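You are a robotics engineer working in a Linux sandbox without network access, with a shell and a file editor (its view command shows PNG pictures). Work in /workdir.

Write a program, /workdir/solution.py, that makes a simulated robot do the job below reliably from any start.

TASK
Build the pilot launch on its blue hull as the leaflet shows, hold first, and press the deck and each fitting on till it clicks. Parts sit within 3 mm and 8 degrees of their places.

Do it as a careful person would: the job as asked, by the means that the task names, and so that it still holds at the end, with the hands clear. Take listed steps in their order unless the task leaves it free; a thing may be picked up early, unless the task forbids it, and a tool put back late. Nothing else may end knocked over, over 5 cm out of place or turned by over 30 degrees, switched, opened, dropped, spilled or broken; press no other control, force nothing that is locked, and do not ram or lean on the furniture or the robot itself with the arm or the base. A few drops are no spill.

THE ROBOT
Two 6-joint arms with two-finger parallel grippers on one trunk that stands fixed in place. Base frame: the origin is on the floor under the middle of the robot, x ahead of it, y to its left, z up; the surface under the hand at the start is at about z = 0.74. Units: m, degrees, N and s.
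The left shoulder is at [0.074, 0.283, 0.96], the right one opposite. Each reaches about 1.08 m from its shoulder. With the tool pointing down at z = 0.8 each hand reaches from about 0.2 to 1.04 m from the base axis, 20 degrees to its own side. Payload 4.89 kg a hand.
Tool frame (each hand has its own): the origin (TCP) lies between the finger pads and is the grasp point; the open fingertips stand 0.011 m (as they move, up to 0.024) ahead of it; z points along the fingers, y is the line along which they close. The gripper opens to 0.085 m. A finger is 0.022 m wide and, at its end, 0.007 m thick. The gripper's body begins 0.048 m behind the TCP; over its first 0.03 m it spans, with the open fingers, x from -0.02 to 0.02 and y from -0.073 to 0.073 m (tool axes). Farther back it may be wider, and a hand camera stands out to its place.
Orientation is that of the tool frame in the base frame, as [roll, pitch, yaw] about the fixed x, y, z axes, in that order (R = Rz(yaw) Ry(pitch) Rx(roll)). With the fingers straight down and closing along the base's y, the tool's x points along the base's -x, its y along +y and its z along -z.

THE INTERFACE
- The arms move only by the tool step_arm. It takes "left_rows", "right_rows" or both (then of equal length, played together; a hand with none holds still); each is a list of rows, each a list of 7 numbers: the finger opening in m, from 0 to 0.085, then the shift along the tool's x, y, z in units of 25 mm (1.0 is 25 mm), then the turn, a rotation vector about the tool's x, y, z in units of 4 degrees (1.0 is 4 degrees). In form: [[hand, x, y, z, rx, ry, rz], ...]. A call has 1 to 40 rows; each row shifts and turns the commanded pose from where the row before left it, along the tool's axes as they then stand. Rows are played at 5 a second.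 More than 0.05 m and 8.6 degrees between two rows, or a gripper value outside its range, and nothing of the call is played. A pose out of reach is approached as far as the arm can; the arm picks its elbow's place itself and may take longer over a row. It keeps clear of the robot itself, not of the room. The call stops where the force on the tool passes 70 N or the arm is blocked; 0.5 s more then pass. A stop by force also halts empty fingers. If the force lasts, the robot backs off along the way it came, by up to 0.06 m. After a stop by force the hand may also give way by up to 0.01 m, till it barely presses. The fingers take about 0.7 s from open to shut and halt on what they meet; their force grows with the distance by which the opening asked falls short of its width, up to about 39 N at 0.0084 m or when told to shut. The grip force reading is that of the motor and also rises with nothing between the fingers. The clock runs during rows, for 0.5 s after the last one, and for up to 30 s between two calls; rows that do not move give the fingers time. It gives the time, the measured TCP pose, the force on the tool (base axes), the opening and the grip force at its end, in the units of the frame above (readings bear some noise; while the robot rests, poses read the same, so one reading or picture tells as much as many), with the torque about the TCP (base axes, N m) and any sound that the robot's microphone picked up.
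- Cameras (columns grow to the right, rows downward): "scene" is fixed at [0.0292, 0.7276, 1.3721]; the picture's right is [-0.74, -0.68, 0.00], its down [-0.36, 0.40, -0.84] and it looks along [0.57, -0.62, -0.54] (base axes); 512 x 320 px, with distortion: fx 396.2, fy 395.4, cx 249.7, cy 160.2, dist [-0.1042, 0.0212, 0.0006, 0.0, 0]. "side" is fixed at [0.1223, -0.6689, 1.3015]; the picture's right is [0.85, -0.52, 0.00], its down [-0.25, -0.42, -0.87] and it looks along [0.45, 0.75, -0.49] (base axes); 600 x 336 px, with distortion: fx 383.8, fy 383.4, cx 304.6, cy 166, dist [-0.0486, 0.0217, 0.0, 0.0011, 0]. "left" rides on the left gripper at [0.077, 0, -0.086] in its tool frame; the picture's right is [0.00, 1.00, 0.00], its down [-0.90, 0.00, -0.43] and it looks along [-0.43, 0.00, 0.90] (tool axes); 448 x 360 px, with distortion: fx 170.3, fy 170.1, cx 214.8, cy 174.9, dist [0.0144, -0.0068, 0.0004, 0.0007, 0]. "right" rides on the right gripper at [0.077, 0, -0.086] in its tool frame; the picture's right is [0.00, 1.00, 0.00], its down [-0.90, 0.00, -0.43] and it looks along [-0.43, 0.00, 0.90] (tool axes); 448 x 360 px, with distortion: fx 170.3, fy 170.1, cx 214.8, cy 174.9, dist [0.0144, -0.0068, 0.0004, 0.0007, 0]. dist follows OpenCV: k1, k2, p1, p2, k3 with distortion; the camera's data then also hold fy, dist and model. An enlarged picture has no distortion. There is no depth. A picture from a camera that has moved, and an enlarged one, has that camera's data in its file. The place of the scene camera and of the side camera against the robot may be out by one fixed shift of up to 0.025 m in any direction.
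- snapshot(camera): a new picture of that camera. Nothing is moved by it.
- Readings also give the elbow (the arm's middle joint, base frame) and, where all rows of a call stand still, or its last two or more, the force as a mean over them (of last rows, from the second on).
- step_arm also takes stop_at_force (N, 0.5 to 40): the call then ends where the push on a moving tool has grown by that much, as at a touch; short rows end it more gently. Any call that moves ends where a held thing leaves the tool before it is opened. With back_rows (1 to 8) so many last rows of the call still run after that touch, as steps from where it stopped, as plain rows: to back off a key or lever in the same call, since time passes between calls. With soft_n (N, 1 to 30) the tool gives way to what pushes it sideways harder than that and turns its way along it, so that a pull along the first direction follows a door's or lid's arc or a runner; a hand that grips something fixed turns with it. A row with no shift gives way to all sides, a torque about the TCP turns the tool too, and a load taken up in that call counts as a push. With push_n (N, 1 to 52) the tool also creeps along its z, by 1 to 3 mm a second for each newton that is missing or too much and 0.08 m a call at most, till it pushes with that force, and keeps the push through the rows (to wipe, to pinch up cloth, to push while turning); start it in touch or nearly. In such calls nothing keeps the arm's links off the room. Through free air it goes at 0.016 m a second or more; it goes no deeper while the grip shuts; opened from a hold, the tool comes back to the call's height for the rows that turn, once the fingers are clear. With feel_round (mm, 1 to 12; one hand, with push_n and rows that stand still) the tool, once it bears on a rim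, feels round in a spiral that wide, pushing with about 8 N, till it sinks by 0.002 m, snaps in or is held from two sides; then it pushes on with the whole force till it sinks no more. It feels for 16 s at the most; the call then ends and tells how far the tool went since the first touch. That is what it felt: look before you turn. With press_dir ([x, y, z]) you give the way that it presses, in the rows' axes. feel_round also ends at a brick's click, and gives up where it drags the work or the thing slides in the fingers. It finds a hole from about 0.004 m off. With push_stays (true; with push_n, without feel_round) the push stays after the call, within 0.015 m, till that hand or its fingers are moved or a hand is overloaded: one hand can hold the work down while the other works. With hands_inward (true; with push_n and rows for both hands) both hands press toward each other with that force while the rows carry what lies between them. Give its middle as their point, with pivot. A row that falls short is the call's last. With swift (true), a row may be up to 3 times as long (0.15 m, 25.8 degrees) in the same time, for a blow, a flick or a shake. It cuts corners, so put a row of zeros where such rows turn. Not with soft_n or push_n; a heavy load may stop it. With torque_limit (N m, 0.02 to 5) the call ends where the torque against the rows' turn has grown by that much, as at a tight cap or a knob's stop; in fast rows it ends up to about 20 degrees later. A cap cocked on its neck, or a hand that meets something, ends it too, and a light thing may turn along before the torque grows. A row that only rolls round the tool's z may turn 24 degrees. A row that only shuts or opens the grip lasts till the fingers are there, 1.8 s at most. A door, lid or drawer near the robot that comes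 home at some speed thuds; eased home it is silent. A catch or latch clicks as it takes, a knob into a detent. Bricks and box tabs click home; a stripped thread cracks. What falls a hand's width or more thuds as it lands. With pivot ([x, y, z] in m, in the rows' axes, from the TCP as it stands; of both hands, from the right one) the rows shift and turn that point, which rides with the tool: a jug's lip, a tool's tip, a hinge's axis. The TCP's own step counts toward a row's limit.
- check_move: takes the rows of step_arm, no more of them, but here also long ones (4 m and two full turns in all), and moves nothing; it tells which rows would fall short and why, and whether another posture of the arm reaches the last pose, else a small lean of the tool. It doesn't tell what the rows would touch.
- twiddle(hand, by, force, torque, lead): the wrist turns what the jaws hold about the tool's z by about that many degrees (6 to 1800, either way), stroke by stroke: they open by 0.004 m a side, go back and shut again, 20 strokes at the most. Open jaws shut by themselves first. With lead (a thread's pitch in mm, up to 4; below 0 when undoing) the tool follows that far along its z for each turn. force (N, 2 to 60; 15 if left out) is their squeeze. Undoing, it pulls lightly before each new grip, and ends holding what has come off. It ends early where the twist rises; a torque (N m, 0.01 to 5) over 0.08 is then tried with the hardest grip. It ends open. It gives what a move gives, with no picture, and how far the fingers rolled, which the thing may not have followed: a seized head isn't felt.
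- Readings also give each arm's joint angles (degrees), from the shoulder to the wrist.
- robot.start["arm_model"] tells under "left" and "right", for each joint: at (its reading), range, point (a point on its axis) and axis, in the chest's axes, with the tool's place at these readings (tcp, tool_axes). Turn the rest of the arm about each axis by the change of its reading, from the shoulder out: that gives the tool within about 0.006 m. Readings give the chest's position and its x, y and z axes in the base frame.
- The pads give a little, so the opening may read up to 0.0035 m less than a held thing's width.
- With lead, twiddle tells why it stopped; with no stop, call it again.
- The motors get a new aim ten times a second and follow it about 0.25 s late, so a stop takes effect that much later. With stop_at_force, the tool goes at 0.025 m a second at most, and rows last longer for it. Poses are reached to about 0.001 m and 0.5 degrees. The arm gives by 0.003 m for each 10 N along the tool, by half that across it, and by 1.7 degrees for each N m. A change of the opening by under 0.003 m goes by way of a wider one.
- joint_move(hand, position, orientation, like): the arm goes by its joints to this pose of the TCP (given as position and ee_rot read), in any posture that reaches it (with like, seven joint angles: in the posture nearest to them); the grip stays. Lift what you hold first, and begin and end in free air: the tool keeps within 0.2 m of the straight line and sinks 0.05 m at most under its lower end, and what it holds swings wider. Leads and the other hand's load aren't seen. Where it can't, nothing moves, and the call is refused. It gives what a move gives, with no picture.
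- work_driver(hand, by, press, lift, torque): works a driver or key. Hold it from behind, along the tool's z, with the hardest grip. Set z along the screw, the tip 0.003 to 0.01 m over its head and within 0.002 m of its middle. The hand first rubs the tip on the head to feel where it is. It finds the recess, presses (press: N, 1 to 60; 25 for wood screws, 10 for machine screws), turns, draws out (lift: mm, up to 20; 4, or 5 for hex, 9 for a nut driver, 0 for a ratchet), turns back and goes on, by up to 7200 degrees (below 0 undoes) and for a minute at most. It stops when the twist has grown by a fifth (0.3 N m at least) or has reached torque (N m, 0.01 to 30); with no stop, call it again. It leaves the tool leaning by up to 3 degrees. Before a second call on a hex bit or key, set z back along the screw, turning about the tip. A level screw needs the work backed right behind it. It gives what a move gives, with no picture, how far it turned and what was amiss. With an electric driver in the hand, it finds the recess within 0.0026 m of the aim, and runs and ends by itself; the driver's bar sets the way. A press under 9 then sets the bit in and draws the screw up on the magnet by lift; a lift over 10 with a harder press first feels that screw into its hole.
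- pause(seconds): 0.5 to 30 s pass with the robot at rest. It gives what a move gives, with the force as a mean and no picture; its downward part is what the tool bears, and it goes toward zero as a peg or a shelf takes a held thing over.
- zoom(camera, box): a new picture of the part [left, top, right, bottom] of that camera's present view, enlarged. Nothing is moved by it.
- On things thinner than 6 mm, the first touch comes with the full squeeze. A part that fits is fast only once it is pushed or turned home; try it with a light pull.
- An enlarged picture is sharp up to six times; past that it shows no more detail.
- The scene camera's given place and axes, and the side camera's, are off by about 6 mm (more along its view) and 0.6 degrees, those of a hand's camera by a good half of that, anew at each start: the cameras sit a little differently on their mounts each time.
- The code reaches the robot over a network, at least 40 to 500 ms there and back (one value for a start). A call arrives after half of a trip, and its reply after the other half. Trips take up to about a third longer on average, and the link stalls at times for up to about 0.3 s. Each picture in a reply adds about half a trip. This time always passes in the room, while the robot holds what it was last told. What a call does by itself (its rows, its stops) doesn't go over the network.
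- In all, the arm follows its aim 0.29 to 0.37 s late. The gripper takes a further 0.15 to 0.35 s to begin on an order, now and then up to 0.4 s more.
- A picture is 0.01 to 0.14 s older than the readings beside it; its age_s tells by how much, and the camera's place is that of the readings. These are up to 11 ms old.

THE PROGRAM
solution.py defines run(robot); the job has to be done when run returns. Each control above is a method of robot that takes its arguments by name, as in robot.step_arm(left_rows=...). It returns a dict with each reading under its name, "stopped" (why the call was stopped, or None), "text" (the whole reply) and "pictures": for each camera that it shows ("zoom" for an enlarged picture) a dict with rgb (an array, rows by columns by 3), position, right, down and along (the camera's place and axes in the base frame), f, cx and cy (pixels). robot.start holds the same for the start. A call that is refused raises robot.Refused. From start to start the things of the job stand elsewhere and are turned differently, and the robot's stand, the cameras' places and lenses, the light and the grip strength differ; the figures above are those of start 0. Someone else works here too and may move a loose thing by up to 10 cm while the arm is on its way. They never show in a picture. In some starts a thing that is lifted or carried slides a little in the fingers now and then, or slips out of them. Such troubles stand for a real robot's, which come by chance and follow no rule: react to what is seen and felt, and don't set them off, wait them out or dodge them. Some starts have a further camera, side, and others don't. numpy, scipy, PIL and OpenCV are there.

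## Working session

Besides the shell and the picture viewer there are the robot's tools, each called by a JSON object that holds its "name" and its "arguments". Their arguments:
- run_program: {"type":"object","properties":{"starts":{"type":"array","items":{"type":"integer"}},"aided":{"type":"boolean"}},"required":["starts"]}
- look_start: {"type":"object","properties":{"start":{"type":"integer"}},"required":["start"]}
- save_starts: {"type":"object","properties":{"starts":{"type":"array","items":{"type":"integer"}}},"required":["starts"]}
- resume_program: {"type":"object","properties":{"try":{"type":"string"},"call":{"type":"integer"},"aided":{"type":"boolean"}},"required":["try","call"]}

Start 0 reads:
time_s: 0.0
left_position: [0.5705, 0.3381, 1.0489]
left_ee_rot: [-180.0, 0.0, -180.0]
left_contact_force: [0.6, 0.1, 0.1]
left_moment: [-0.01, 0.03, 0.01]
left_finger_gap: 0.0851
left_grasp_force: 0.0
left_joint angles: [-5.9, 2.5, 0.0, 101.3, 103.8, 90.0, -5.9]
left_elbow: [0.0784, 0.4136, 1.3851]
right_position: [0.5558, -0.0738, 1.0398]
right_ee_rot: [-180.0, 0.0, -180.0]
right_contact_force: [-0.3, 0.2, -0.4]
right_moment: [-0.03, -0.01, 0.03]
right_finger_gap: 0.085
right_grasp_force: 0.0
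right_joint angles: [22.1, 14.7, 0.0, 88.5, 103.2, 90.0, 22.1]
right_elbow: [0.1593, -0.3723, 1.3713]
chest position: [-0.0, -0.0001, 0.9602]
chest axes: [[1.0, 0.0, 0.0], [0.0, 1.0, 0.0], [0.0, 0.0, 1.0]]
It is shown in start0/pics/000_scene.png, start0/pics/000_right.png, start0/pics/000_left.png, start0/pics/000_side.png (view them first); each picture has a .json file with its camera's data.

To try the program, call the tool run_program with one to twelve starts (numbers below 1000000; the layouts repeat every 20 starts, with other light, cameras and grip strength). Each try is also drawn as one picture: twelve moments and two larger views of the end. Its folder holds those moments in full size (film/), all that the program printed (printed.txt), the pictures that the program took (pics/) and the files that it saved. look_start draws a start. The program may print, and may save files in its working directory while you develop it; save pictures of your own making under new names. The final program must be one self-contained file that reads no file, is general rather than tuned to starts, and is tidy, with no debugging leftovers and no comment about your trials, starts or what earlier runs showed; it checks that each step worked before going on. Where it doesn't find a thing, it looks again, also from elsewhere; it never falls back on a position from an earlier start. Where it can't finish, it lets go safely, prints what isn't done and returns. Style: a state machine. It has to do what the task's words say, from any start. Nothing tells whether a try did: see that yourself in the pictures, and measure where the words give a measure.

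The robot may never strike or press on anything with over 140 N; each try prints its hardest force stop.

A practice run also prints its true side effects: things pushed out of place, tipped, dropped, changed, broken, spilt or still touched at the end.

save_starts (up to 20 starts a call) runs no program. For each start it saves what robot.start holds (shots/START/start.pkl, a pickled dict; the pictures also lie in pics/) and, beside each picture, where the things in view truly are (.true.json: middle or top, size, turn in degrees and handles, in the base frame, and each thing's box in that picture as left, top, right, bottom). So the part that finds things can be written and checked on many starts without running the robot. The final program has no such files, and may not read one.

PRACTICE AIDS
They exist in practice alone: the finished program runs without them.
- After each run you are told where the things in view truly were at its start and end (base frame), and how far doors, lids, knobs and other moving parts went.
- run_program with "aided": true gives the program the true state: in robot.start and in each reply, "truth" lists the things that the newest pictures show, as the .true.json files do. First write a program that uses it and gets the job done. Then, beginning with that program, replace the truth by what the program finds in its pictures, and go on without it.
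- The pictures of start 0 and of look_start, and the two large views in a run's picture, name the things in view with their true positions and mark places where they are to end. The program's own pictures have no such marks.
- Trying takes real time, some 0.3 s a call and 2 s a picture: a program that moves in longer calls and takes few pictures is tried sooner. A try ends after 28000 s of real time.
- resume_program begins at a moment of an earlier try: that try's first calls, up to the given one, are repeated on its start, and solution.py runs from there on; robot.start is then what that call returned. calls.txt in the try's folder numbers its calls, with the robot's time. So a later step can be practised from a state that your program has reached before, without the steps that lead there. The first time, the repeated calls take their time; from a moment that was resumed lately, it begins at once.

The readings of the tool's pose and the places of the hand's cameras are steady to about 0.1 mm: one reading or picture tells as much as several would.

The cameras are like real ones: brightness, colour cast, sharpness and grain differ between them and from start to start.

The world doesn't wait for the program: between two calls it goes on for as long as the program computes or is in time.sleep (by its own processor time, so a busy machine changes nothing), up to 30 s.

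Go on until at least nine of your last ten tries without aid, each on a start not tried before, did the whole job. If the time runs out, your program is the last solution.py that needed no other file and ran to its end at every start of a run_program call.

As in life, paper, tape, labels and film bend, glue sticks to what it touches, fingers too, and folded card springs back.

```bash
cd /workdir; ls -laR . | head -60; for f in start0/pics/*.json; do echo $f; cat $f; echo; done; nproc; free -g; python3 -V; pip list 2>/dev/null
```

```text
.:
total 16
drwxr-xr-x  4 agent agent 4096 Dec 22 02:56 .
drwxr-xr-x 22 root  root  4096 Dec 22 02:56 ..
drwxr-xr-x  2 agent agent 4096 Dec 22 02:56 pics
drwxr-xr-x  3 agent agent 4096 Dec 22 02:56 start0

./pics:
total 8
drwxr-xr-x 2 agent agent 4096 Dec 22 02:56 .
drwxr-xr-x 4 agent agent 4096 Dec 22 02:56 ..

./start0:
total 12
drwxr-xr-x 3 agent agent 4096 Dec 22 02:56 .
drwxr-xr-x 4 agent agent 4096 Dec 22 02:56 ..
drwxr-xr-x 2 agent agent 4096 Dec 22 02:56 pics

./start0/pics:
total 1060
drwxr-xr-x 2 agent agent   4096 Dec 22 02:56 .
drwxr-xr-x 3 agent agent   4096 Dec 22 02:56 ..
-rw-r--r-- 1 agent agent    271 Jan  1  1970 000_left.json
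-rw-r--r-- 1 agent agent 235777 Jan  1  1970 000_left.png
-rw-r--r-- 1 agent agent    275 Jan  1  1970 000_right.json
-rw-r--r-- 1 agent agent 230323 Jan  1  1970 000_right.png
-rw-r--r-- 1 agent agent    274 Jan  1  1970 000_scene.json
-rw-r--r-- 1 agent agent 282172 Jan  1  1970 000_scene.png
-rw-r--r-- 1 agent agent    274 Jan  1  1970 000_side.json
-rw-r--r-- 1 agent agent 305481 Jan  1  1970 000_side.png
start0/pics/000_left.json
{"position": [0.4925, 0.3393, 1.1343], "right": [0.0005, 1.0, -0.0004], "down": [0.9028, -0.0003, 0.43], "along": [0.43, -0.0006, -0.9028], "f": 170.3, "cx": 214.8, "cy": 174.9, "fy": 170.1, "dist": [0.0144, -0.0068, 0.0004, 0.0007, 0], "model": "radial", "age_s": 0.073}
start0/pics/000_right.json
{"position": [0.479, -0.0736, 1.1261], "right": [0.0008, 1.0, -0.0004], "down": [0.9026, -0.0006, 0.4307], "along": [0.4307, -0.0007, -0.9026], "f": 170.3, "cx": 214.8, "cy": 174.9, "fy": 170.1, "dist": [0.0144, -0.0068, 0.0004, 0.0007, 0], "model": "radial", "age_s": 0.083}
start0/pics/000_scene.json
{"position": [0.0292, 0.7276, 1.3721], "right": [-0.7352, -0.6779, 0.0], "down": [-0.3646, 0.3954, -0.8431], "along": [0.5715, -0.6198, -0.5378], "f": 396.2, "cx": 249.7, "cy": 160.2, "fy": 395.4, "dist": [-0.1042, 0.0212, 0.0006, 0.0, 0], "model": "radial", "age_s": 0.081}
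start0/pics/000_side.json
{"position": [0.1223, -0.6689, 1.3015], "right": [0.8544, -0.5196, 0.0], "down": [-0.2536, -0.4171, -0.8728], "along": [0.4535, 0.7457, -0.4881], "f": 383.8, "cx": 304.6, "cy": 166.0, "fy": 383.4, "dist": [-0.0486, 0.0217, 0.0, 0.0011, 0], "model": "radial", "age_s": 0.103}
2
               total        used        free      shared  buff/cache   available
Mem:               3           0           3           0           0           3
Swap:              0           0           0
Python 3.13.15
```

View /workdir/start0/pics/000_scene.png

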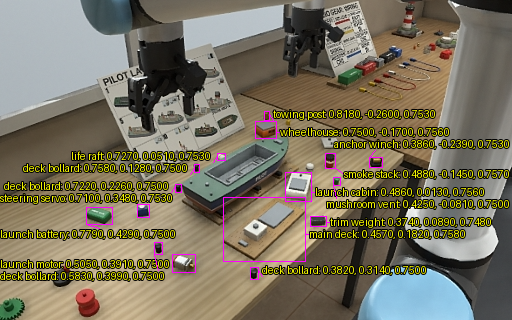

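View /workdir/start0/pics/000_right.png

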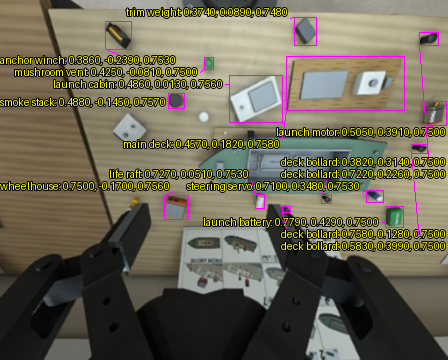

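View /workdir/start0/pics/000_left.png

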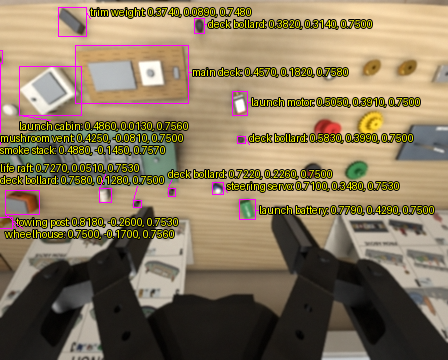

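View /workdir/start0/pics/000_side.png

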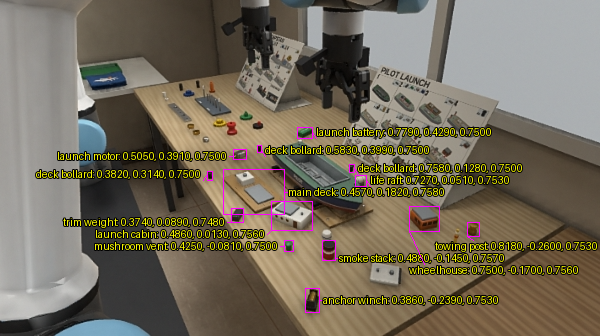

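{"name": "save_starts", "arguments": {"starts": [0,1,2,3,4,5,6,7,8,9,10,11,12,13,14,15,16,17,18,19]}}

```text
shots/0: start.pkl, pics/000_scene.true.json, pics/000_right.true.json, pics/000_left.true.json, pics/000_side.true.json
shots/1: start.pkl, pics/000_scene.true.json, pics/000_right.true.json, pics/000_left.true.json, pics/000_side.true.json
shots/2: start.pkl, pics/000_scene.true.json, pics/000_right.true.json, pics/000_left.true.json, pics/000_side.true.json
shots/3: start.pkl, pics/000_scene.true.json, pics/000_right.true.json, pics/000_left.true.json, pics/000_side.true.json
shots/4: start.pkl, pics/000_scene.true.json, pics/000_right.true.json, pics/000_left.true.json, pics/000_side.true.json
shots/5: start.pkl, pics/000_scene.true.json, pics/000_right.true.json, pics/000_left.true.json, pics/000_side.true.json
shots/6: start.pkl, pics/000_scene.true.json, pics/000_right.true.json, pics/000_left.true.json, pics/000_side.true.json
shots/7: start.pkl, pics/000_scene.true.json, pics/000_right.true.json, pics/000_left.true.json, pics/000_side.true.json
shots/8: start.pkl, pics/000_scene.true.json, pics/000_right.true.json, pics/000_left.true.json, pics/000_side.true.json
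shots/9: start.pkl, pics/000_scene.true.json, pics/000_right.true.json, pics/000_left.true.json, pics/000_side.true.json
shots/10: start.pkl, pics/000_scene.true.json, pics/000_right.true.json, pics/000_left.true.json, pics/000_side.true.json
shots/11: start.pkl, pics/000_scene.true.json, pics/000_right.true.json, pics/000_left.true.json, pics/000_side.true.json
shots/12: start.pkl, pics/000_scene.true.json, pics/000_right.true.json, pics/000_left.true.json, pics/000_side.true.json
shots/13: start.pkl, pics/000_scene.true.json, pics/000_right.true.json, pics/000_left.true.json, pics/000_side.true.json
shots/14: start.pkl, pics/000_scene.true.json, pics/000_right.true.json, pics/000_left.true.json, pics/000_side.true.json
shots/15: start.pkl, pics/000_scene.true.json, pics/000_right.true.json, pics/000_left.true.json, pics/000_side.true.json
shots/16: start.pkl, pics/000_scene.true.json, pics/000_right.true.json, pics/000_left.true.json, pics/000_side.true.json
shots/17: start.pkl, pics/000_scene.true.json, pics/000_right.true.json, pics/000_left.true.json, pics/000_side.true.json
shots/18: start.pkl, pics/000_scene.true.json, pics/000_right.true.json, pics/000_left.true.json, pics/000_side.true.json
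shots/19: start.pkl, pics/000_scene.true.json, pics/000_right.true.json, pics/000_left.true.json, pics/000_side.true.json
```

{"name": "look_start", "arguments": {"start": 1}}

```text
time_s: 0.0
left_position: [0.6983, 0.3863, 1.0271]
left_ee_rot: [-180.0, 0.0, 180.0]
left_contact_force: [-0.2, -0.5, 0.3]
left_moment: [-0.04, 0.03, 0.03]
left_finger_gap: 0.0854
left_grasp_force: 0.0
left_joint angles: [-9.1, 19.8, 0.0, 83.7, 103.5, 90.0, -9.1]
left_elbow: [0.2018, 0.4366, 1.3596]
right_position: [0.5526, -0.0938, 1.1098]
right_ee_rot: [-180.0, 0.0, -180.0]
right_contact_force: [-0.5, 0.0, 0.1]
right_moment: [0.02, 0.0, -0.02]
right_finger_gap: 0.0854
right_grasp_force: 0.0
right_joint angles: [20.4, 11.4, 0.0, 82.2, 93.6, 90.0, 20.4]
right_elbow: [0.1378, -0.382, 1.3778]
chest position: [0.0001, 0.0, 0.9602]
chest axes: [[1.0, 0.0, 0.0], [0.0, 1.0, 0.0], [0.0, 0.0, 1.0]]
pictures: runs/002_start1/pics/000_scene.png, runs/002_start1/pics/000_right.png, runs/002_start1/pics/000_left.png, runs/002_start1/pics/000_side.png
```

```bash
cd /workdir; ls shots/0 shots/0/pics; for f in shots/0/pics/*.true.json; do echo $f; cat $f; echo; done; python3 -c "
import pickle
d=pickle.load(open('shots/0/start.pkl','rb'))
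for k,v in d.items():
    if k!='pictures': print(k,repr(v))
print({k:list(v) for k,v in d['pictures'].items()})
import cv2,scipy,numpy,PIL
print(cv2.__version__,scipy.__version__,numpy.__version__,PIL.__version__)
"
```

```text
shots/0:
pics
start.pkl

shots/0/pics:
000_left.json
000_left.png
000_left.true.json
000_right.json
000_right.png
000_right.true.json
000_scene.json
000_scene.png
000_scene.true.json
000_side.json
000_side.png
000_side.true.json
shots/0/pics/000_left.true.json
{"time_s": 0.0, "things": [{"name": "steering servo", "centre": [0.71, 0.348, 0.753], "size": [0.026, 0.014, 0.027], "yaw": 55.0, "tilt": 0, "foot_top_z": [0.74, 0.767], "box": [212, 182, 223, 194]}, {"name": "launch motor", "centre": [0.505, 0.391, 0.75], "size": [0.045, 0.024, 0.02], "yaw": 17.0, "tilt": 0, "foot_top_z": [0.74, 0.76], "box": [232, 91, 247, 115]}, {"name": "launch battery", "centre": [0.779, 0.429, 0.75], "size": [0.056, 0.03, 0.02], "yaw": 20.0, "tilt": 0, "foot_top_z": [0.74, 0.76], "box": [239, 199, 255, 219]}, {"name": "trim weight", "centre": [0.374, 0.089, 0.748], "size": [0.018, 0.034, 0.016], "yaw": -43.0, "tilt": 0, "foot_top_z": [0.74, 0.756], "box": [58, 7, 86, 36]}, {"name": "main deck", "centre": [0.457, 0.182, 0.758], "size": [0.202, 0.088, 0.037], "yaw": -87.0, "tilt": 0, "foot_top_z": [0.74, 0.777], "box": [75, 45, 188, 103]}, {"name": "deck bollard", "centre": [0.758, 0.128, 0.75], "size": [0.016, 0.016, 0.02], "yaw": 122.0, "tilt": 0, "foot_top_z": [0.74, 0.76], "box": [133, 200, 141, 207]}, {"name": "deck bollard", "centre": [0.382, 0.314, 0.75], "size": [0.016, 0.016, 0.02], "yaw": -32.0, "tilt": 0, "foot_top_z": [0.74, 0.76], "box": [194, 18, 204, 33]}, {"name": "deck bollard", "centre": [0.722, 0.226, 0.75], "size": [0.016, 0.016, 0.02], "yaw": 5.0,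 "tilt": 0, "foot_top_z": [0.74, 0.76], "box": [168, 188, 175, 196]}, {"name": "deck bollard", "centre": [0.583, 0.399, 0.75], "size": [0.016, 0.016, 0.02], "yaw": -102.0, "tilt": 0, "foot_top_z": [0.74, 0.76], "box": [237, 136, 245, 143]}, {"name": "towing post", "centre": [0.818, -0.26, 0.753], "size": [0.02, 0.02, 0.026], "yaw": -165.0, "tilt": 0, "foot_top_z": [0.74, 0.766], "box": [-5, 217, 12, 228]}, {"name": "anchor winch", "centre": [0.386, -0.239, 0.753], "size": [0.02, 0.03, 0.026], "yaw": -45.0, "tilt": 0, "foot_top_z": [0.74, 0.766]}, {"name": "launch cabin", "centre": [0.486, 0.013, 0.756], "size": [0.088, 0.054, 0.033], "yaw": 116.0, "tilt": 0, "foot_top_z": [0.74, 0.773], "box": [19, 66, 81, 115]}, {"name": "life raft", "centre": [0.727, 0.051, 0.753], "size": [0.018, 0.032, 0.026], "yaw": -96.0, "tilt": 0, "foot_top_z": [0.74, 0.766], "box": [99, 188, 111, 202]}, {"name": "mushroom vent", "centre": [0.425, -0.081, 0.75], "size": [0.018, 0.018, 0.021], "yaw": -154.0, "tilt": 0, "foot_top_z": [0.74, 0.761], "box": [-18, 50, 2, 63]}, {"name": "smoke stack", "centre": [0.488, -0.145, 0.757], "size": [0.026, 0.026, 0.034], "yaw": -118.0, "tilt": 0, "foot_top_z": [0.74, 0.774], "box": [-22, 87, -9, 101]}, {"name": "wheelhouse", "centre": [0.75, -0.17, 0.756], "size": [0.052, 0.046, 0.033], "yaw": -105.0, "tilt": 0, "foot_top_z": [0.74, 0.773], "box": [5, 190, 39, 214]}]}
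shots/0/pics/000_right.true.json
{"time_s": 0.0, "things": [{"name": "steering servo", "centre": [0.71, 0.348, 0.753], "size": [0.026, 0.014, 0.027], "yaw": 55.0, "tilt": 0, "foot_top_z": [0.74, 0.767], "box": [366, 190, 383, 202]}, {"name": "launch motor", "centre": [0.505, 0.391, 0.75], "size": [0.045, 0.024, 0.02], "yaw": 17.0, "tilt": 0, "foot_top_z": [0.74, 0.76], "box": [421, 101, 446, 125]}, {"name": "launch battery", "centre": [0.779, 0.429, 0.75], "size": [0.056, 0.03, 0.02], "yaw": 20.0, "tilt": 0, "foot_top_z": [0.74, 0.76], "box": [385, 206, 403, 227]}, {"name": "trim weight", "centre": [0.374, 0.089, 0.748], "size": [0.018, 0.034, 0.016], "yaw": -43.0, "tilt": 0, "foot_top_z": [0.74, 0.756], "box": [294, 17, 316, 45]}, {"name": "main deck", "centre": [0.457, 0.182, 0.758], "size": [0.202, 0.088, 0.037], "yaw": -87.0, "tilt": 0, "foot_top_z": [0.74, 0.777], "box": [286, 56, 404, 110]}, {"name": "deck bollard", "centre": [0.758, 0.128, 0.75], "size": [0.016, 0.016, 0.02], "yaw": 122.0, "tilt": 0, "foot_top_z": [0.74, 0.76], "box": [282, 206, 290, 212]}, {"name": "deck bollard", "centre": [0.382, 0.314, 0.75], "size": [0.016, 0.016, 0.02], "yaw": -32.0, "tilt": 0, "foot_top_z": [0.74, 0.76], "box": [419, 32, 438, 45]}, {"name": "deck bollard", "centre": [0.722, 0.226, 0.75], "size": [0.016, 0.016, 0.02], "yaw": 5.0, "tilt": 0, "foot_top_z": [0.74, 0.76], "box": [321, 195, 331, 203]}, {"name": "deck bollard", "centre": [0.583, 0.399, 0.75], "size": [0.016, 0.016, 0.02], "yaw": -102.0, "tilt": 0, "foot_top_z": [0.74, 0.76], "box": [411, 144, 427, 153]}, {"name": "towing post", "centre": [0.818, -0.26, 0.753], "size": [0.02, 0.02, 0.026], "yaw": -165.0, "tilt": 0, "foot_top_z": [0.74, 0.766]}, {"name": "anchor winch", "centre": [0.386, -0.239, 0.753], "size": [0.02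, 0.03, 0.026], "yaw": -45.0, "tilt": 0, "foot_top_z": [0.74, 0.766], "box": [105, 21, 131, 49]}, {"name": "launch cabin", "centre": [0.486, 0.013, 0.756], "size": [0.088, 0.054, 0.033], "yaw": 116.0, "tilt": 0, "foot_top_z": [0.74, 0.773], "box": [229, 75, 282, 122]}, {"name": "life raft", "centre": [0.727, 0.051, 0.753], "size": [0.018, 0.032, 0.026], "yaw": -96.0, "tilt": 0, "foot_top_z": [0.74, 0.766], "box": [255, 194, 264, 208]}, {"name": "mushroom vent", "centre": [0.425, -0.081, 0.75], "size": [0.018, 0.018, 0.021], "yaw": -154.0, "tilt": 0, "foot_top_z": [0.74, 0.761], "box": [204, 57, 213, 69]}, {"name": "smoke stack", "centre": [0.488, -0.145, 0.757], "size": [0.026, 0.026, 0.034], "yaw": -118.0, "tilt": 0, "foot_top_z": [0.74, 0.774], "box": [168, 93, 184, 108]}, {"name": "wheelhouse", "centre": [0.75, -0.17, 0.756], "size": [0.052, 0.046, 0.033], "yaw": -105.0, "tilt": 0, "foot_top_z": [0.74, 0.773], "box": [164, 195, 188, 219]}]}
shots/0/pics/000_scene.true.json
{"time_s": 0.0, "things": [{"name": "steering servo", "centre": [0.71, 0.348, 0.753], "size": [0.026, 0.014, 0.027], "yaw": 55.0, "tilt": 0, "foot_top_z": [0.74, 0.767], "box": [137, 204, 149, 217]}, {"name": "launch motor", "centre": [0.505, 0.391, 0.75], "size": [0.045, 0.024, 0.02], "yaw": 17.0, "tilt": 0, "foot_top_z": [0.74, 0.76], "box": [172, 254, 195, 272]}, {"name": "launch battery", "centre": [0.779, 0.429, 0.75], "size": [0.056, 0.03, 0.02], "yaw": 20.0, "tilt": 0, "foot_top_z": [0.74, 0.76], "box": [86, 207, 112, 224]}, {"name": "trim weight", "centre": [0.374, 0.089, 0.748], "size": [0.018, 0.034, 0.016], "yaw": -43.0, "tilt": 0, "foot_top_z": [0.74, 0.756], "box": [310, 216, 326, 226]}, {"name": "main deck", "centre": [0.457, 0.182, 0.758], "size": [0.202, 0.088, 0.037], "yaw": -87.0,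 "tilt": 0, "foot_top_z": [0.74, 0.777], "box": [223, 197, 305, 261]}, {"name": "deck bollard", "centre": [0.758, 0.128, 0.75], "size": [0.016, 0.016, 0.02], "yaw": 122.0, "tilt": 0, "foot_top_z": [0.74, 0.76], "box": [194, 164, 199, 172]}, {"name": "deck bollard", "centre": [0.382, 0.314, 0.75], "size": [0.016, 0.016, 0.02], "yaw": -32.0, "tilt": 0, "foot_top_z": [0.74, 0.76], "box": [250, 267, 258, 279]}, {"name": "deck bollard", "centre": [0.722, 0.226, 0.75], "size": [0.016, 0.016, 0.02], "yaw": 5.0, "tilt": 0, "foot_top_z": [0.74, 0.76], "box": [175, 184, 181, 192]}, {"name": "deck bollard", "centre": [0.583, 0.399, 0.75], "size": [0.016, 0.016, 0.02], "yaw": -102.0, "tilt": 0, "foot_top_z": [0.74, 0.76], "box": [154, 242, 162, 254]}, {"name": "towing post", "centre": [0.818, -0.26, 0.753], "size": [0.02, 0.02, 0.026], "yaw": -165.0, "tilt": 0, "foot_top_z": [0.74, 0.766], "box": [264, 111, 269, 120]}, {"name": "anchor winch", "centre": [0.386, -0.239, 0.753], "size": [0.02, 0.03, 0.026], "yaw": -45.0, "tilt": 0, "foot_top_z": [0.74, 0.766], "box": [369, 157, 382, 167]}, {"name": "launch cabin", "centre": [0.486, 0.013, 0.756], "size": [0.088, 0.054, 0.033], "yaw": 116.0, "tilt": 0, "foot_top_z": [0.74, 0.773], "box": [285, 172, 311, 201]}, {"name": "life raft", "centre": [0.727, 0.051, 0.753], "size": [0.018, 0.032, 0.026], "yaw": -96.0, "tilt": 0, "foot_top_z": [0.74, 0.766], "box": [217, 153, 225, 160]}, {"name": "mushroom vent", "centre": [0.425, -0.081, 0.75], "size": [0.018, 0.018, 0.021], "yaw": -154.0, "tilt": 0, "foot_top_z": [0.74, 0.761], "box": [333, 177, 340, 185]}, {"name": "smoke stack", "centre": [0.488, -0.145, 0.757], "size": [0.026, 0.026, 0.034], "yaw": -118.0, "tilt": 0, "foot_top_z": [0.74, 0.774], "box": [325, 153, 335, 168]}, {"name": "wheelhouse",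 "centre": [0.75, -0.17, 0.756], "size": [0.052, 0.046, 0.033], "yaw": -105.0, "tilt": 0, "foot_top_z": [0.74, 0.773], "box": [255, 121, 276, 138]}]}
shots/0/pics/000_side.true.json
{"time_s": 0.0, "things": [{"name": "steering servo", "centre": [0.71, 0.348, 0.753], "size": [0.026, 0.014, 0.027], "yaw": 55.0, "tilt": 0, "foot_top_z": [0.74, 0.767]}, {"name": "launch motor", "centre": [0.505, 0.391, 0.75], "size": [0.045, 0.024, 0.02], "yaw": 17.0, "tilt": 0, "foot_top_z": [0.74, 0.76], "box": [233, 149, 246, 159]}, {"name": "launch battery", "centre": [0.779, 0.429, 0.75], "size": [0.056, 0.03, 0.02], "yaw": 20.0, "tilt": 0, "foot_top_z": [0.74, 0.76], "box": [297, 127, 312, 138]}, {"name": "trim weight", "centre": [0.374, 0.089, 0.748], "size": [0.018, 0.034, 0.016], "yaw": -43.0, "tilt": 0, "foot_top_z": [0.74, 0.756], "box": [231, 208, 243, 222]}, {"name": "main deck", "centre": [0.457, 0.182, 0.758], "size": [0.202, 0.088, 0.037], "yaw": -87.0, "tilt": 0, "foot_top_z": [0.74, 0.777], "box": [223, 169, 284, 214]}, {"name": "deck bollard", "centre": [0.758, 0.128, 0.75], "size": [0.016, 0.016, 0.02], "yaw": 122.0, "tilt": 0, "foot_top_z": [0.74, 0.76], "box": [349, 164, 354, 172]}, {"name": "deck bollard", "centre": [0.382, 0.314, 0.75], "size": [0.016, 0.016, 0.02], "yaw": -32.0, "tilt": 0, "foot_top_z": [0.74, 0.76], "box": [207, 171, 212, 180]}, {"name": "deck bollard", "centre": [0.722, 0.226, 0.75], "size": [0.016, 0.016, 0.02], "yaw": 5.0, "tilt": 0, "foot_top_z": [0.74, 0.76]}, {"name": "deck bollard", "centre": [0.583, 0.399, 0.75], "size": [0.016, 0.016, 0.02], "yaw": -102.0, "tilt": 0, "foot_top_z": [0.74, 0.76], "box": [257, 145, 261, 152]}, {"name": "towing post", "centre": [0.818, -0.26, 0.753], "size": [0.02, 0.02, 0.026], "yaw": -165.0, "tilt": 0, "foot_top_z":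 [0.74, 0.766], "box": [467, 222, 479, 236]}, {"name": "anchor winch", "centre": [0.386, -0.239, 0.753], "size": [0.02, 0.03, 0.026], "yaw": -45.0, "tilt": 0, "foot_top_z": [0.74, 0.766], "box": [305, 288, 319, 312]}, {"name": "launch cabin", "centre": [0.486, 0.013, 0.756], "size": [0.088, 0.054, 0.033], "yaw": 116.0, "tilt": 0, "foot_top_z": [0.74, 0.773], "box": [271, 201, 312, 230]}, {"name": "life raft", "centre": [0.727, 0.051, 0.753], "size": [0.018, 0.032, 0.026], "yaw": -96.0, "tilt": 0, "foot_top_z": [0.74, 0.766], "box": [355, 175, 366, 186]}, {"name": "mushroom vent", "centre": [0.425, -0.081, 0.75], "size": [0.018, 0.018, 0.021], "yaw": -154.0, "tilt": 0, "foot_top_z": [0.74, 0.761], "box": [284, 240, 293, 251]}, {"name": "smoke stack", "centre": [0.488, -0.145, 0.757], "size": [0.026, 0.026, 0.034], "yaw": -118.0, "tilt": 0, "foot_top_z": [0.74, 0.774], "box": [322, 240, 335, 260]}, {"name": "wheelhouse", "centre": [0.75, -0.17, 0.756], "size": [0.052, 0.046, 0.033], "yaw": -105.0, "tilt": 0, "foot_top_z": [0.74, 0.773], "box": [409, 206, 439, 231]}]}
stopped None
text 'time_s: 0.0\nleft_position: [0.5705, 0.3381, 1.0489]\nleft_ee_rot: [-180.0, 0.0, -180.0]\nleft_contact_force: [0.6, 0.1, 0.1]\nleft_moment: [-0.01, 0.03, 0.01]\nleft_finger_gap: 0.0851\nleft_grasp_force: 0.0\nleft_joint angles: [-5.9, 2.5, 0.0, 101.3, 103.8, 90.0, -5.9]\nleft_elbow: [0.0784, 0.4136, 1.3851]\nright_position: [0.5558, -0.0738, 1.0398]\nright_ee_rot: [-180.0, 0.0, -180.0]\nright_contact_force: [-0.3, 0.2, -0.4]\nright_moment: [-0.03, -0.01, 0.03]\nright_finger_gap: 0.085\nright_grasp_force: 0.0\nright_joint angles: [22.1, 14.7, 0.0, 88.5, 103.2, 90.0, 22.1]\nright_elbow: [0.1593, -0.3723, 1.3713]\nchest position: [-0.0, -0.0001, 0.9602]\nchest axes: [[1.0, 0.0, 0.0], [0.0, 1.0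, 0.0], [0.0, 0.0, 1.0]]'
time_s 0.0
left_position [0.5705, 0.3381, 1.0489]
left_ee_rot [-180.0, 0.0, -180.0]
left_contact_force [0.6, 0.1, 0.1]
left_moment [-0.01, 0.03, 0.01]
left_finger_gap 0.0851
left_grasp_force 0.0
left_joint angles [-5.9, 2.5, 0.0, 101.3, 103.8, 90.0, -5.9]
left_elbow [0.0784, 0.4136, 1.3851]
right_position [0.5558, -0.0738, 1.0398]
right_ee_rot [-180.0, 0.0, -180.0]
right_contact_force [-0.3, 0.2, -0.4]
right_moment [-0.03, -0.01, 0.03]
right_finger_gap 0.085
right_grasp_force 0.0
right_joint angles [22.1, 14.7, 0.0, 88.5, 103.2, 90.0, 22.1]
right_elbow [0.1593, -0.3723, 1.3713]
chest position [-0.0, -0.0001, 0.9602]
chest axes [[1.0, 0.0, 0.0], [0.0, 1.0, 0.0], [0.0, 0.0, 1.0]]
arm_model {'left': {'at': [-5.92, 2.51, 0.0, 101.31, 103.82, 90.0, -5.92], 'range': [[-170.0, 170.0], [-95.0, 112.0], [0.0, 0.0], [2.0, 164.0], [-66.0, 273.0], [-170.0, 170.0], [-175.0, 175.0]], 'point': [[0.06, 0.42, 0.0], [0.0742, 0.2827, 0.0], [0.0742, 0.2827, 0.0], [0.0792, 0.415, 0.4246], [0.4579, 0.4542, 0.331], [0.471, 0.3279, 0.331], [0.5704, 0.3382, 0.231]], 'axis': [[0.0, 0.0, -1.0], [-0.1031, 0.9947, 0.0], [0.0, 0.0, 0.0], [-0.1031, 0.9947, 0.0], [0.1031, -0.9947, 0.0], [0.9947, 0.1031, 0.0001], [-0.0001, 0.0, 1.0]], 'slides': [False, False, False, False, False, False, False], 'tcp': [0.5705, 0.3382, 0.0889], 'tool_axes': [[-1.0, 0.0, -0.0001], [0.0, 1.0, 0.0], [0.0001, 0.0, -1.0]]}, 'right': {'at': [22.14, 14.7, 0.0, 88.45, 103.18, 90.01, 22.13], 'range': [[-170.0, 170.0], [-95.0, 112.0], [0.0, 0.0], [2.0, 164.0], [-66.0, 273.0], [-170.0, 170.0], [-175.0, 175.0]], 'point': [[0.06, -0.42, 0.0], [0.008, -0.2922, 0.0], [0.008, -0.2922, 0.0], [0.1572, -0.3729, 0.4111], [0.5108, -0.229, 0.3219], [0.463, -0.1114, 0.3219], [0.5557, -0.0737, 0.222]], 'axis': [[0.0, 0.0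, 1.0], [-0.3768, 0.9263, 0.0], [0.0, 0.0, 0.0], [-0.3768, 0.9263, 0.0], [0.3768, -0.9263, 0.0], [-0.9263, -0.3768, -0.0005], [0.0005, 0.0001, -1.0]], 'slides': [False, False, False, False, False, False, False], 'tcp': [0.5557, -0.0737, 0.0799], 'tool_axes': [[-1.0, -0.0001, -0.0005], [-0.0001, 1.0, 0.0001], [0.0005, 0.0001, -1.0]]}}
{'scene': ['position', 'right', 'down', 'along', 'f', 'cx', 'cy', 'fy', 'dist', 'model', 'age_s', 'rgb'], 'right': ['position', 'right', 'down', 'along', 'f', 'cx', 'cy', 'fy', 'dist', 'model', 'age_s', 'rgb'], 'left': ['position', 'right', 'down', 'along', 'f', 'cx', 'cy', 'fy', 'dist', 'model', 'age_s', 'rgb'], 'side': ['position', 'right', 'down', 'along', 'f', 'cx', 'cy', 'fy', 'dist', 'model', 'age_s', 'rgb']}
4.12.0 1.16.1 2.3.5 12.3.0
```

View /workdir/runs/002_start1/pics/000_scene.png

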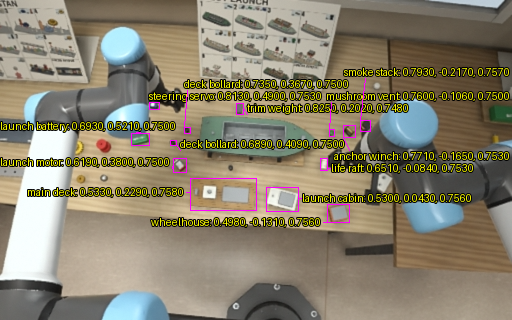

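```bash
cd /workdir; cat > mont.py <<'E'
import sys,cv2,numpy as np
def mont(files,out,cols=3,w=None,labels=None):
    ims=[cv2.imread(f) if isinstance(f,str) else f for f in files]
    if w: ims=[cv2.resize(i,(w,int(i.shape[0]*w/i.shape[1])),interpolation=cv2.INTER_CUBIC if w>i.shape[1] else cv2.INTER_AREA) for i in ims]
    H=max(i.shape[0] for i in ims);W=max(i.shape[1] for i in ims)
    rows=(len(ims)+cols-1)//cols
    M=np.zeros((rows*H,cols*W,3),np.uint8)
    for k,i in enumerate(ims):
        i=i.copy()
        if labels: cv2.putText(i,str(labels[k]),(3,14),0,0.5,(0,255,255),1)
        M[k//cols*H:k//cols*H+i.shape[0],k%cols*W:k%cols*W+i.shape[1]]=i
    cv2.imwrite(out,M)
if __name__=='__main__':
    mont(sys.argv[4:],sys.argv[1],int(sys.argv[2]),int(sys.argv[3]) or None,labels=[f.split('/')[-1] for f in sys.argv[4:]])
E
python3 -c "
from mont import *
mont([f'shots/{i}/pics/000_scene.png' for i in range(12)],'pics/a.png',3,labels=list(range(12)))
"
python3 - <<'E'
import json,glob,pickle
for s in range(20):
    T={}
    for f in glob.glob(f'/workdir/shots/{s}/pics/*.true.json'):
        for t in json.load(open(f))['things']:
            T[(t['name'],tuple(t['centre']))]=t
    d=pickle.load(open(f'/workdir/shots/{s}/start.pkl','rb'))
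    print(s,list(d['pictures']),d['pictures']['scene']['position'],d['pictures']['scene']['rgb'].shape,d['pictures']['left']['rgb'].shape,d['pictures']['left']['f'],d['left_position'],d['right_position'],d['chest position'])
    print('   ',len(T),'; '.join(f"{k[0].split()[-1]} {k[1][0]:.2f},{k[1][1]:.2f},{T[k]['foot_top_z'][0]}" for k in sorted(T)))
E
```

```text
0 ['scene', 'right', 'left', 'side'] [0.0292 0.7276 1.3721] (320, 512, 3) (360, 448, 3) 170.3 [0.5705, 0.3381, 1.0489] [0.5558, -0.0738, 1.0398] [-0.0, -0.0001, 0.9602]
    16 winch 0.39,-0.24,0.74; bollard 0.38,0.31,0.74; bollard 0.58,0.40,0.74; bollard 0.72,0.23,0.74; bollard 0.76,0.13,0.74; battery 0.78,0.43,0.74; cabin 0.49,0.01,0.74; motor 0.51,0.39,0.74; raft 0.73,0.05,0.74; deck 0.46,0.18,0.74; vent 0.42,-0.08,0.74; stack 0.49,-0.14,0.74; servo 0.71,0.35,0.74; post 0.82,-0.26,0.74; weight 0.37,0.09,0.74; wheelhouse 0.75,-0.17,0.74
1 ['scene', 'right', 'left', 'side'] [0.3399 0.1294 1.8715] (320, 512, 3) (360, 448, 3) 170.3 [0.6983, 0.3863, 1.0271] [0.5526, -0.0938, 1.1098] [0.0001, 0.0, 0.9602]
    16 winch 0.77,-0.17,0.74; bollard 0.62,0.21,0.74; bollard 0.69,0.41,0.74; bollard 0.73,0.37,0.74; bollard 0.85,0.31,0.74; battery 0.69,0.52,0.74; cabin 0.53,0.04,0.74; motor 0.62,0.38,0.74; raft 0.65,-0.08,0.74; deck 0.53,0.23,0.74; vent 0.76,-0.11,0.74; stack 0.79,-0.22,0.74; servo 0.81,0.49,0.74; post 0.74,-0.26,0.74; weight 0.82,0.20,0.74; wheelhouse 0.50,-0.13,0.74
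2 ['scene', 'right', 'left', 'side'] [0.4308 0.8389 1.2562] (320, 512, 3) (360, 448, 3) 170.3 [0.5665, 0.283, 1.0926] [0.5538, -0.2631, 1.1215] [-0.0, -0.0001, 0.96]
    16 winch 0.53,-0.19,0.74; bollard 0.57,0.29,0.74; bollard 0.61,0.28,0.74; bollard 0.72,0.30,0.74; bollard 0.81,0.08,0.74; battery 0.88,0.35,0.74; cabin 0.48,-0.08,0.74; motor 0.46,0.30,0.74; raft 0.82,-0.33,0.74; deck 0.51,0.09,0.74; vent 0.73,-0.32,0.74; stack 0.57,-0.27,0.74; servo 0.68,0.36,0.74; post 0.77,-0.15,0.74; weight 0.77,0.26,0.74; wheelhouse 0.45,-0.36,0.74
3 ['scene', 'right', 'left', 'side'] [0.8935 0.5553 1.5376] (320, 512, 3) (360, 448, 3) 170.3 [0.5055, 0.2419, 1.0637] [0.6732, -0.3083, 1.0375] [0.0001, 0.0002, 0.96]
    16 winch 0.62,-0.35,0.74; bollard 0.39,0.15,0.74; bollard 0.56,0.33,0.74; bollard 0.64,0.16,0.74; bollard 0.77,-0.00,0.74; battery 0.47,0.25,0.74; cabin 0.39,-0.18,0.74; motor 0.46,0.15,0.74; raft 0.49,-0.14,0.74; deck 0.47,-0.00,0.74; vent 0.81,-0.30,0.74; stack 0.72,-0.20,0.74; servo 0.66,0.23,0.74; post 0.50,-0.23,0.74; weight 0.61,0.21,0.74; wheelhouse 0.51,-0.32,0.74
4 ['scene', 'right', 'left', 'side'] [ 0.8184 -0.6874  1.5141] (320, 512, 3) (360, 448, 3) 170.3 [0.5436, 0.3322, 1.0626] [0.531, -0.1798, 1.0294] [-0.0, 0.0, 0.9599]
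    16 winch 0.55,-0.34,0.74; bollard 0.40,0.36,0.74; bollard 0.45,0.45,0.74; bollard 0.49,0.47,0.74; bollard 0.62,0.46,0.74; battery 0.71,0.16,0.74; cabin 0.45,-0.13,0.74; motor 0.70,0.35,0.74; raft 0.39,-0.29,0.74; deck 0.43,0.09,0.74; vent 0.77,-0.40,0.74; stack 0.80,-0.34,0.74; servo 0.63,0.30,0.74; post 0.65,-0.22,0.74; weight 0.57,0.38,0.74; wheelhouse 0.71,-0.29,0.74
5 ['scene', 'right', 'left', 'side'] [0.4221 0.0914 1.8762] (320, 512, 3) (360, 448, 3) 170.3 [0.6458, 0.3055, 1.081] [0.6054, -0.1557, 1.0418] [-0.0001, 0.0001, 0.9599]
    16 winch 0.81,-0.16,0.74; bollard 0.52,0.41,0.74; bollard 0.73,0.40,0.74; bollard 0.74,0.50,0.74; bollard 0.88,0.28,0.74; battery 0.80,0.36,0.74; cabin 0.62,0.02,0.74; motor 0.57,0.32,0.74; raft 0.79,-0.21,0.74; deck 0.61,0.17,0.74; vent 0.66,-0.25,0.74; stack 0.79,-0.26,0.74; servo 0.81,0.31,0.74; post 0.57,-0.10,0.74; weight 0.90,0.21,0.74; wheelhouse 0.60,-0.18,0.74
6 ['scene', 'right', 'left', 'side'] [0.0247 0.6808 1.4593] (320, 512, 3) (360, 448, 3) 170.3 [0.4905, 0.2715, 1.1177] [0.5521, -0.0948, 1.0687] [-0.0002, 0.0001, 0.9602]
    16 winch 0.91,-0.07,0.74; bollard 0.67,0.07,0.74; bollard 0.67,0.15,0.74; bollard 0.71,0.34,0.74; bollard 0.79,0.41,0.74; battery 0.92,0.52,0.74; cabin 0.72,-0.21,0.74; motor 0.54,0.37,0.74; raft 0.54,-0.20,0.74; deck 0.59,0.22,0.74; vent 0.59,0.01,0.74; stack 0.59,0.06,0.74; servo 0.68,0.46,0.74; post 0.88,-0.16,0.74; weight 0.63,0.42,0.74; wheelhouse 0.57,-0.06,0.74
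7 ['scene', 'right', 'left', 'side'] [0.4916 0.9344 1.4094] (320, 512, 3) (360, 448, 3) 170.3 [0.4979, 0.2579, 1.0938] [0.6003, -0.0766, 1.0347] [-0.0, -0.0001, 0.9601]
    16 winch 0.87,0.16,0.74; bollard 0.66,0.41,0.74; bollard 0.66,0.33,0.74; bollard 0.67,0.45,0.74; bollard 0.77,0.47,0.74; battery 0.58,0.44,0.74; cabin 0.59,0.02,0.74; motor 0.54,0.58,0.74; raft 0.92,-0.19,0.74; deck 0.63,0.20,0.74; vent 0.59,-0.09,0.74; stack 0.60,-0.19,0.74; servo 0.63,0.50,0.74; post 0.83,-0.14,0.74; weight 0.92,0.17,0.74; wheelhouse 0.90,-0.01,0.74
8 ['scene', 'right', 'left', 'side'] [1.0135 0.77   1.5225] (320, 512, 3) (360, 448, 3) 170.3 [0.5784, 0.3423, 1.1129] [0.5458, -0.1286, 1.0698] [0.0, -0.0001, 0.96]
    16 winch 0.62,-0.17,0.74; bollard 0.56,0.53,0.74; bollard 0.81,0.49,0.74; bollard 0.90,0.26,0.74; bollard 0.92,0.18,0.74; battery 0.69,0.36,0.74; cabin 0.59,-0.01,0.74; motor 0.65,0.50,0.74; raft 0.89,-0.31,0.74; deck 0.61,0.15,0.74; vent 0.89,-0.16,0.74; stack 0.71,-0.30,0.74; servo 0.72,0.29,0.74; post 0.75,-0.24,0.74; weight 0.83,0.30,0.74; wheelhouse 0.81,-0.19,0.74
9 ['scene', 'right', 'left', 'side'] [ 0.0278 -0.5683  1.4137] (320, 512, 3) (360, 448, 3) 170.3 [0.6187, 0.3517, 1.1108] [0.5306, -0.1808, 1.0256] [0.0, -0.0001, 0.96]
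    16 winch 0.69,-0.32,0.74; bollard 0.53,0.31,0.74; bollard 0.53,0.35,0.74; bollard 0.62,0.02,0.74; bollard 0.77,0.24,0.74; battery 0.71,0.22,0.74; cabin 0.51,-0.12,0.74; motor 0.54,0.24,0.74; raft 0.59,-0.11,0.74; deck 0.55,0.07,0.74; vent 0.89,-0.33,0.74; stack 0.86,0.00,0.74; servo 0.48,0.20,0.74; post 0.83,-0.07,0.74; weight 0.86,0.14,0.74; wheelhouse 0.57,-0.23,0.74
10 ['scene', 'right', 'left', 'side'] [ 0.7624 -0.784   1.8829] (320, 512, 3) (360, 448, 3) 170.3 [0.659, 0.3115, 1.0481] [0.513, -0.226, 1.1145] [-0.0, 0.0001, 0.9599]
    16 winch 0.66,-0.37,0.74; bollard 0.52,0.25,0.74; bollard 0.72,0.43,0.74; bollard 0.82,-0.06,0.74; bollard 0.84,0.26,0.74; battery 0.65,0.31,0.74; cabin 0.84,-0.24,0.74; motor 0.53,0.31,0.74; raft 0.76,-0.27,0.74; deck 0.55,0.11,0.74; vent 0.51,-0.27,0.74; stack 0.87,-0.04,0.74; servo 0.85,0.20,0.74; post 0.72,-0.28,0.74; weight 0.76,0.20,0.74; wheelhouse 0.56,-0.08,0.74
11 ['scene', 'right', 'left', 'side'] [ 0.1929 -0.253   1.6407] (320, 512, 3) (360, 448, 3) 170.3 [0.6251, 0.4197, 1.0554] [0.6376, -0.2047, 1.0725] [0.0002, 0.0002, 0.9601]
    16 winch 0.56,0.07,0.74; bollard 0.48,0.41,0.74; bollard 0.54,0.16,0.74; bollard 0.65,0.33,0.74; bollard 0.69,0.41,0.74; battery 0.76,0.31,0.74; cabin 0.48,-0.15,0.74; motor 0.60,0.48,0.74; raft 0.79,-0.09,0.74; deck 0.46,0.19,0.74; vent 0.55,-0.06,0.74; stack 0.60,-0.24,0.74; servo 0.69,0.29,0.74; post 0.67,-0.13,0.74; weight 0.57,0.30,0.74; wheelhouse 0.75,-0.18,0.74
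12 ['scene', 'right', 'left', 'side'] [0.1204 0.6331 1.4068] (320, 512, 3) (360, 448, 3) 170.3 [0.6204, 0.2691, 1.0792] [0.6022, -0.2451, 1.0144] [-0.0002, 0.0, 0.9603]
    16 winch 0.50,-0.15,0.74; bollard 0.55,0.17,0.74; bollard 0.65,0.24,0.74; bollard 0.67,0.21,0.74; bollard 0.96,0.36,0.74; battery 0.71,0.28,0.74; cabin 0.55,-0.34,0.74; motor 0.63,0.39,0.74; raft 0.54,-0.24,0.74; deck 0.55,0.01,0.74; vent 0.64,-0.29,0.74; stack 0.69,-0.37,0.74; servo 0.79,0.21,0.74; post 0.79,-0.24,0.74; weight 0.74,0.37,0.74; wheelhouse 0.84,-0.34,0.74
13 ['scene', 'right', 'left', 'side'] [ 0.8175 -0.7064  1.6159] (320, 512, 3) (360, 448, 3) 170.3 [0.534, 0.1703, 1.1104] [0.6201, -0.358, 1.0648] [-0.0001, -0.0001, 0.96]
    16 winch 0.99,-0.39,0.74; bollard 0.65,0.26,0.74; bollard 0.71,0.27,0.74; bollard 0.80,0.18,0.74; bollard 0.87,0.01,0.74; battery 0.66,0.20,0.74; cabin 0.70,-0.32,0.74; motor 0.71,0.34,0.74; raft 0.75,-0.43,0.74; deck 0.60,0.01,0.74; vent 0.60,-0.30,0.74; stack 0.98,-0.25,0.74; servo 0.53,0.25,0.74; post 0.63,-0.45,0.74; weight 0.89,0.14,0.74; wheelhouse 0.85,-0.34,0.74
14 ['scene', 'right', 'left', 'side'] [0.8193 0.6039 1.4999] (320, 512, 3) (360, 448, 3) 170.3 [0.5808, 0.3758, 1.0822] [0.5308, -0.1798, 1.0722] [0.0001, 0.0001, 0.9601]
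    16 winch 0.55,-0.20,0.74; bollard 0.49,0.33,0.74; bollard 0.61,0.02,0.74; bollard 0.73,0.34,0.74; bollard 0.80,0.21,0.74; battery 0.47,0.12,0.74; cabin 0.51,0.00,0.74; motor 0.61,0.38,0.74; raft 0.69,-0.15,0.74; deck 0.55,0.17,0.74; vent 0.46,0.07,0.74; stack 0.83,0.00,0.74; servo 0.62,0.15,0.74; post 0.78,-0.24,0.74; weight 0.54,0.34,0.74; wheelhouse 0.52,-0.12,0.74
15 ['scene', 'right', 'left', 'side'] [0.2066 0.7508 1.4851] (320, 512, 3) (360, 448, 3) 170.3 [0.5358, 0.319, 1.0926] [0.5559, -0.0728, 1.0664] [-0.0001, -0.0002, 0.9599]
    16 winch 0.79,-0.34,0.74; bollard 0.36,0.32,0.74; bollard 0.55,0.37,0.74; bollard 0.56,0.33,0.74; bollard 0.59,0.38,0.74; battery 0.41,0.41,0.74; cabin 0.51,-0.24,0.74; motor 0.45,0.25,0.74; raft 0.48,-0.08,0.74; deck 0.47,0.09,0.74; vent 0.79,-0.16,0.74; stack 0.75,-0.16,0.74; servo 0.57,0.43,0.74; post 0.71,-0.25,0.74; weight 0.50,0.38,0.74; wheelhouse 0.66,-0.32,0.74
16 ['scene', 'right', 'left', 'side'] [ 0.1974 -0.6725  1.4824] (320, 512, 3) (360, 448, 3) 170.3 [0.5788, 0.356, 1.1129] [0.5513, -0.1018, 1.1131] [0.0, 0.0, 0.96]
    16 winch 0.56,-0.07,0.74; bollard 0.55,0.49,0.74; bollard 0.56,0.29,0.74; bollard 0.68,0.35,0.74; bollard 0.89,0.31,0.74; battery 0.79,0.19,0.74; cabin 0.48,-0.04,0.74; motor 0.57,0.38,0.74; raft 0.55,-0.12,0.74; deck 0.52,0.14,0.74; vent 0.51,-0.16,0.74; stack 0.80,-0.16,0.74; servo 0.57,0.43,0.74; post 0.49,-0.31,0.74; weight 0.45,0.28,0.74; wheelhouse 0.60,-0.25,0.74
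17 ['scene', 'right', 'left', 'side'] [0.5149 0.7421 1.4806] (320, 512, 3) (360, 448, 3) 170.3 [0.5288, 0.1857, 1.0765] [0.6484, -0.3359, 1.0551] [0.0001, -0.0, 0.96]
    16 winch 0.60,-0.34,0.74; bollard 0.55,0.27,0.74; bollard 0.61,0.25,0.74; bollard 0.67,0.04,0.74; bollard 0.75,0.26,0.74; battery 0.61,0.34,0.74; cabin 0.57,-0.14,0.74; motor 0.95,0.36,0.74; raft 0.85,-0.26,0.74; deck 0.57,0.03,0.74; vent 0.52,-0.35,0.74; stack 0.59,-0.23,0.74; servo 0.70,0.19,0.74; post 0.72,-0.46,0.74; weight 0.79,0.28,0.74; wheelhouse 0.64,-0.42,0.74
18 ['scene', 'right', 'left', 'side'] [ 0.235  -0.6223  1.445 ] (320, 512, 3) (360, 448, 3) 170.3 [0.6206, 0.4801, 1.0509] [0.5464, -0.1251, 1.0206] [0.0, 0.0001, 0.9599]
    16 winch 0.71,-0.18,0.74; bollard 0.45,0.33,0.74; bollard 0.56,0.48,0.74; bollard 0.68,0.29,0.74; bollard 0.78,0.09,0.74; battery 0.67,0.36,0.74; cabin 0.53,-0.07,0.74; motor 0.55,0.44,0.74; raft 0.53,-0.33,0.74; deck 0.49,0.15,0.74; vent 0.78,-0.18,0.74; stack 0.74,-0.27,0.74; servo 0.56,0.37,0.74; post 0.77,0.02,0.74; weight 0.75,0.45,0.74; wheelhouse 0.50,-0.18,0.74
19 ['scene', 'right', 'left', 'side'] [1.0654 0.5985 1.5632] (320, 512, 3) (360, 448, 3) 170.3 [0.6093, 0.2018, 1.0609] [0.6278, -0.2395, 1.0286] [-0.0001, -0.0, 0.9599]
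    16 winch 0.96,-0.41,0.74; bollard 0.56,0.34,0.74; bollard 0.62,0.39,0.74; bollard 0.81,0.25,0.74; bollard 0.86,0.15,0.74; battery 0.59,0.24,0.74; cabin 0.63,-0.10,0.74; motor 0.63,0.32,0.74; raft 0.60,-0.19,0.74; deck 0.56,0.08,0.74; vent 1.02,-0.35,0.74; stack 0.86,-0.13,0.74; servo 0.66,0.04,0.74; post 0.74,-0.43,0.74; weight 0.80,0.40,0.74; wheelhouse 0.69,-0.36,0.74
```

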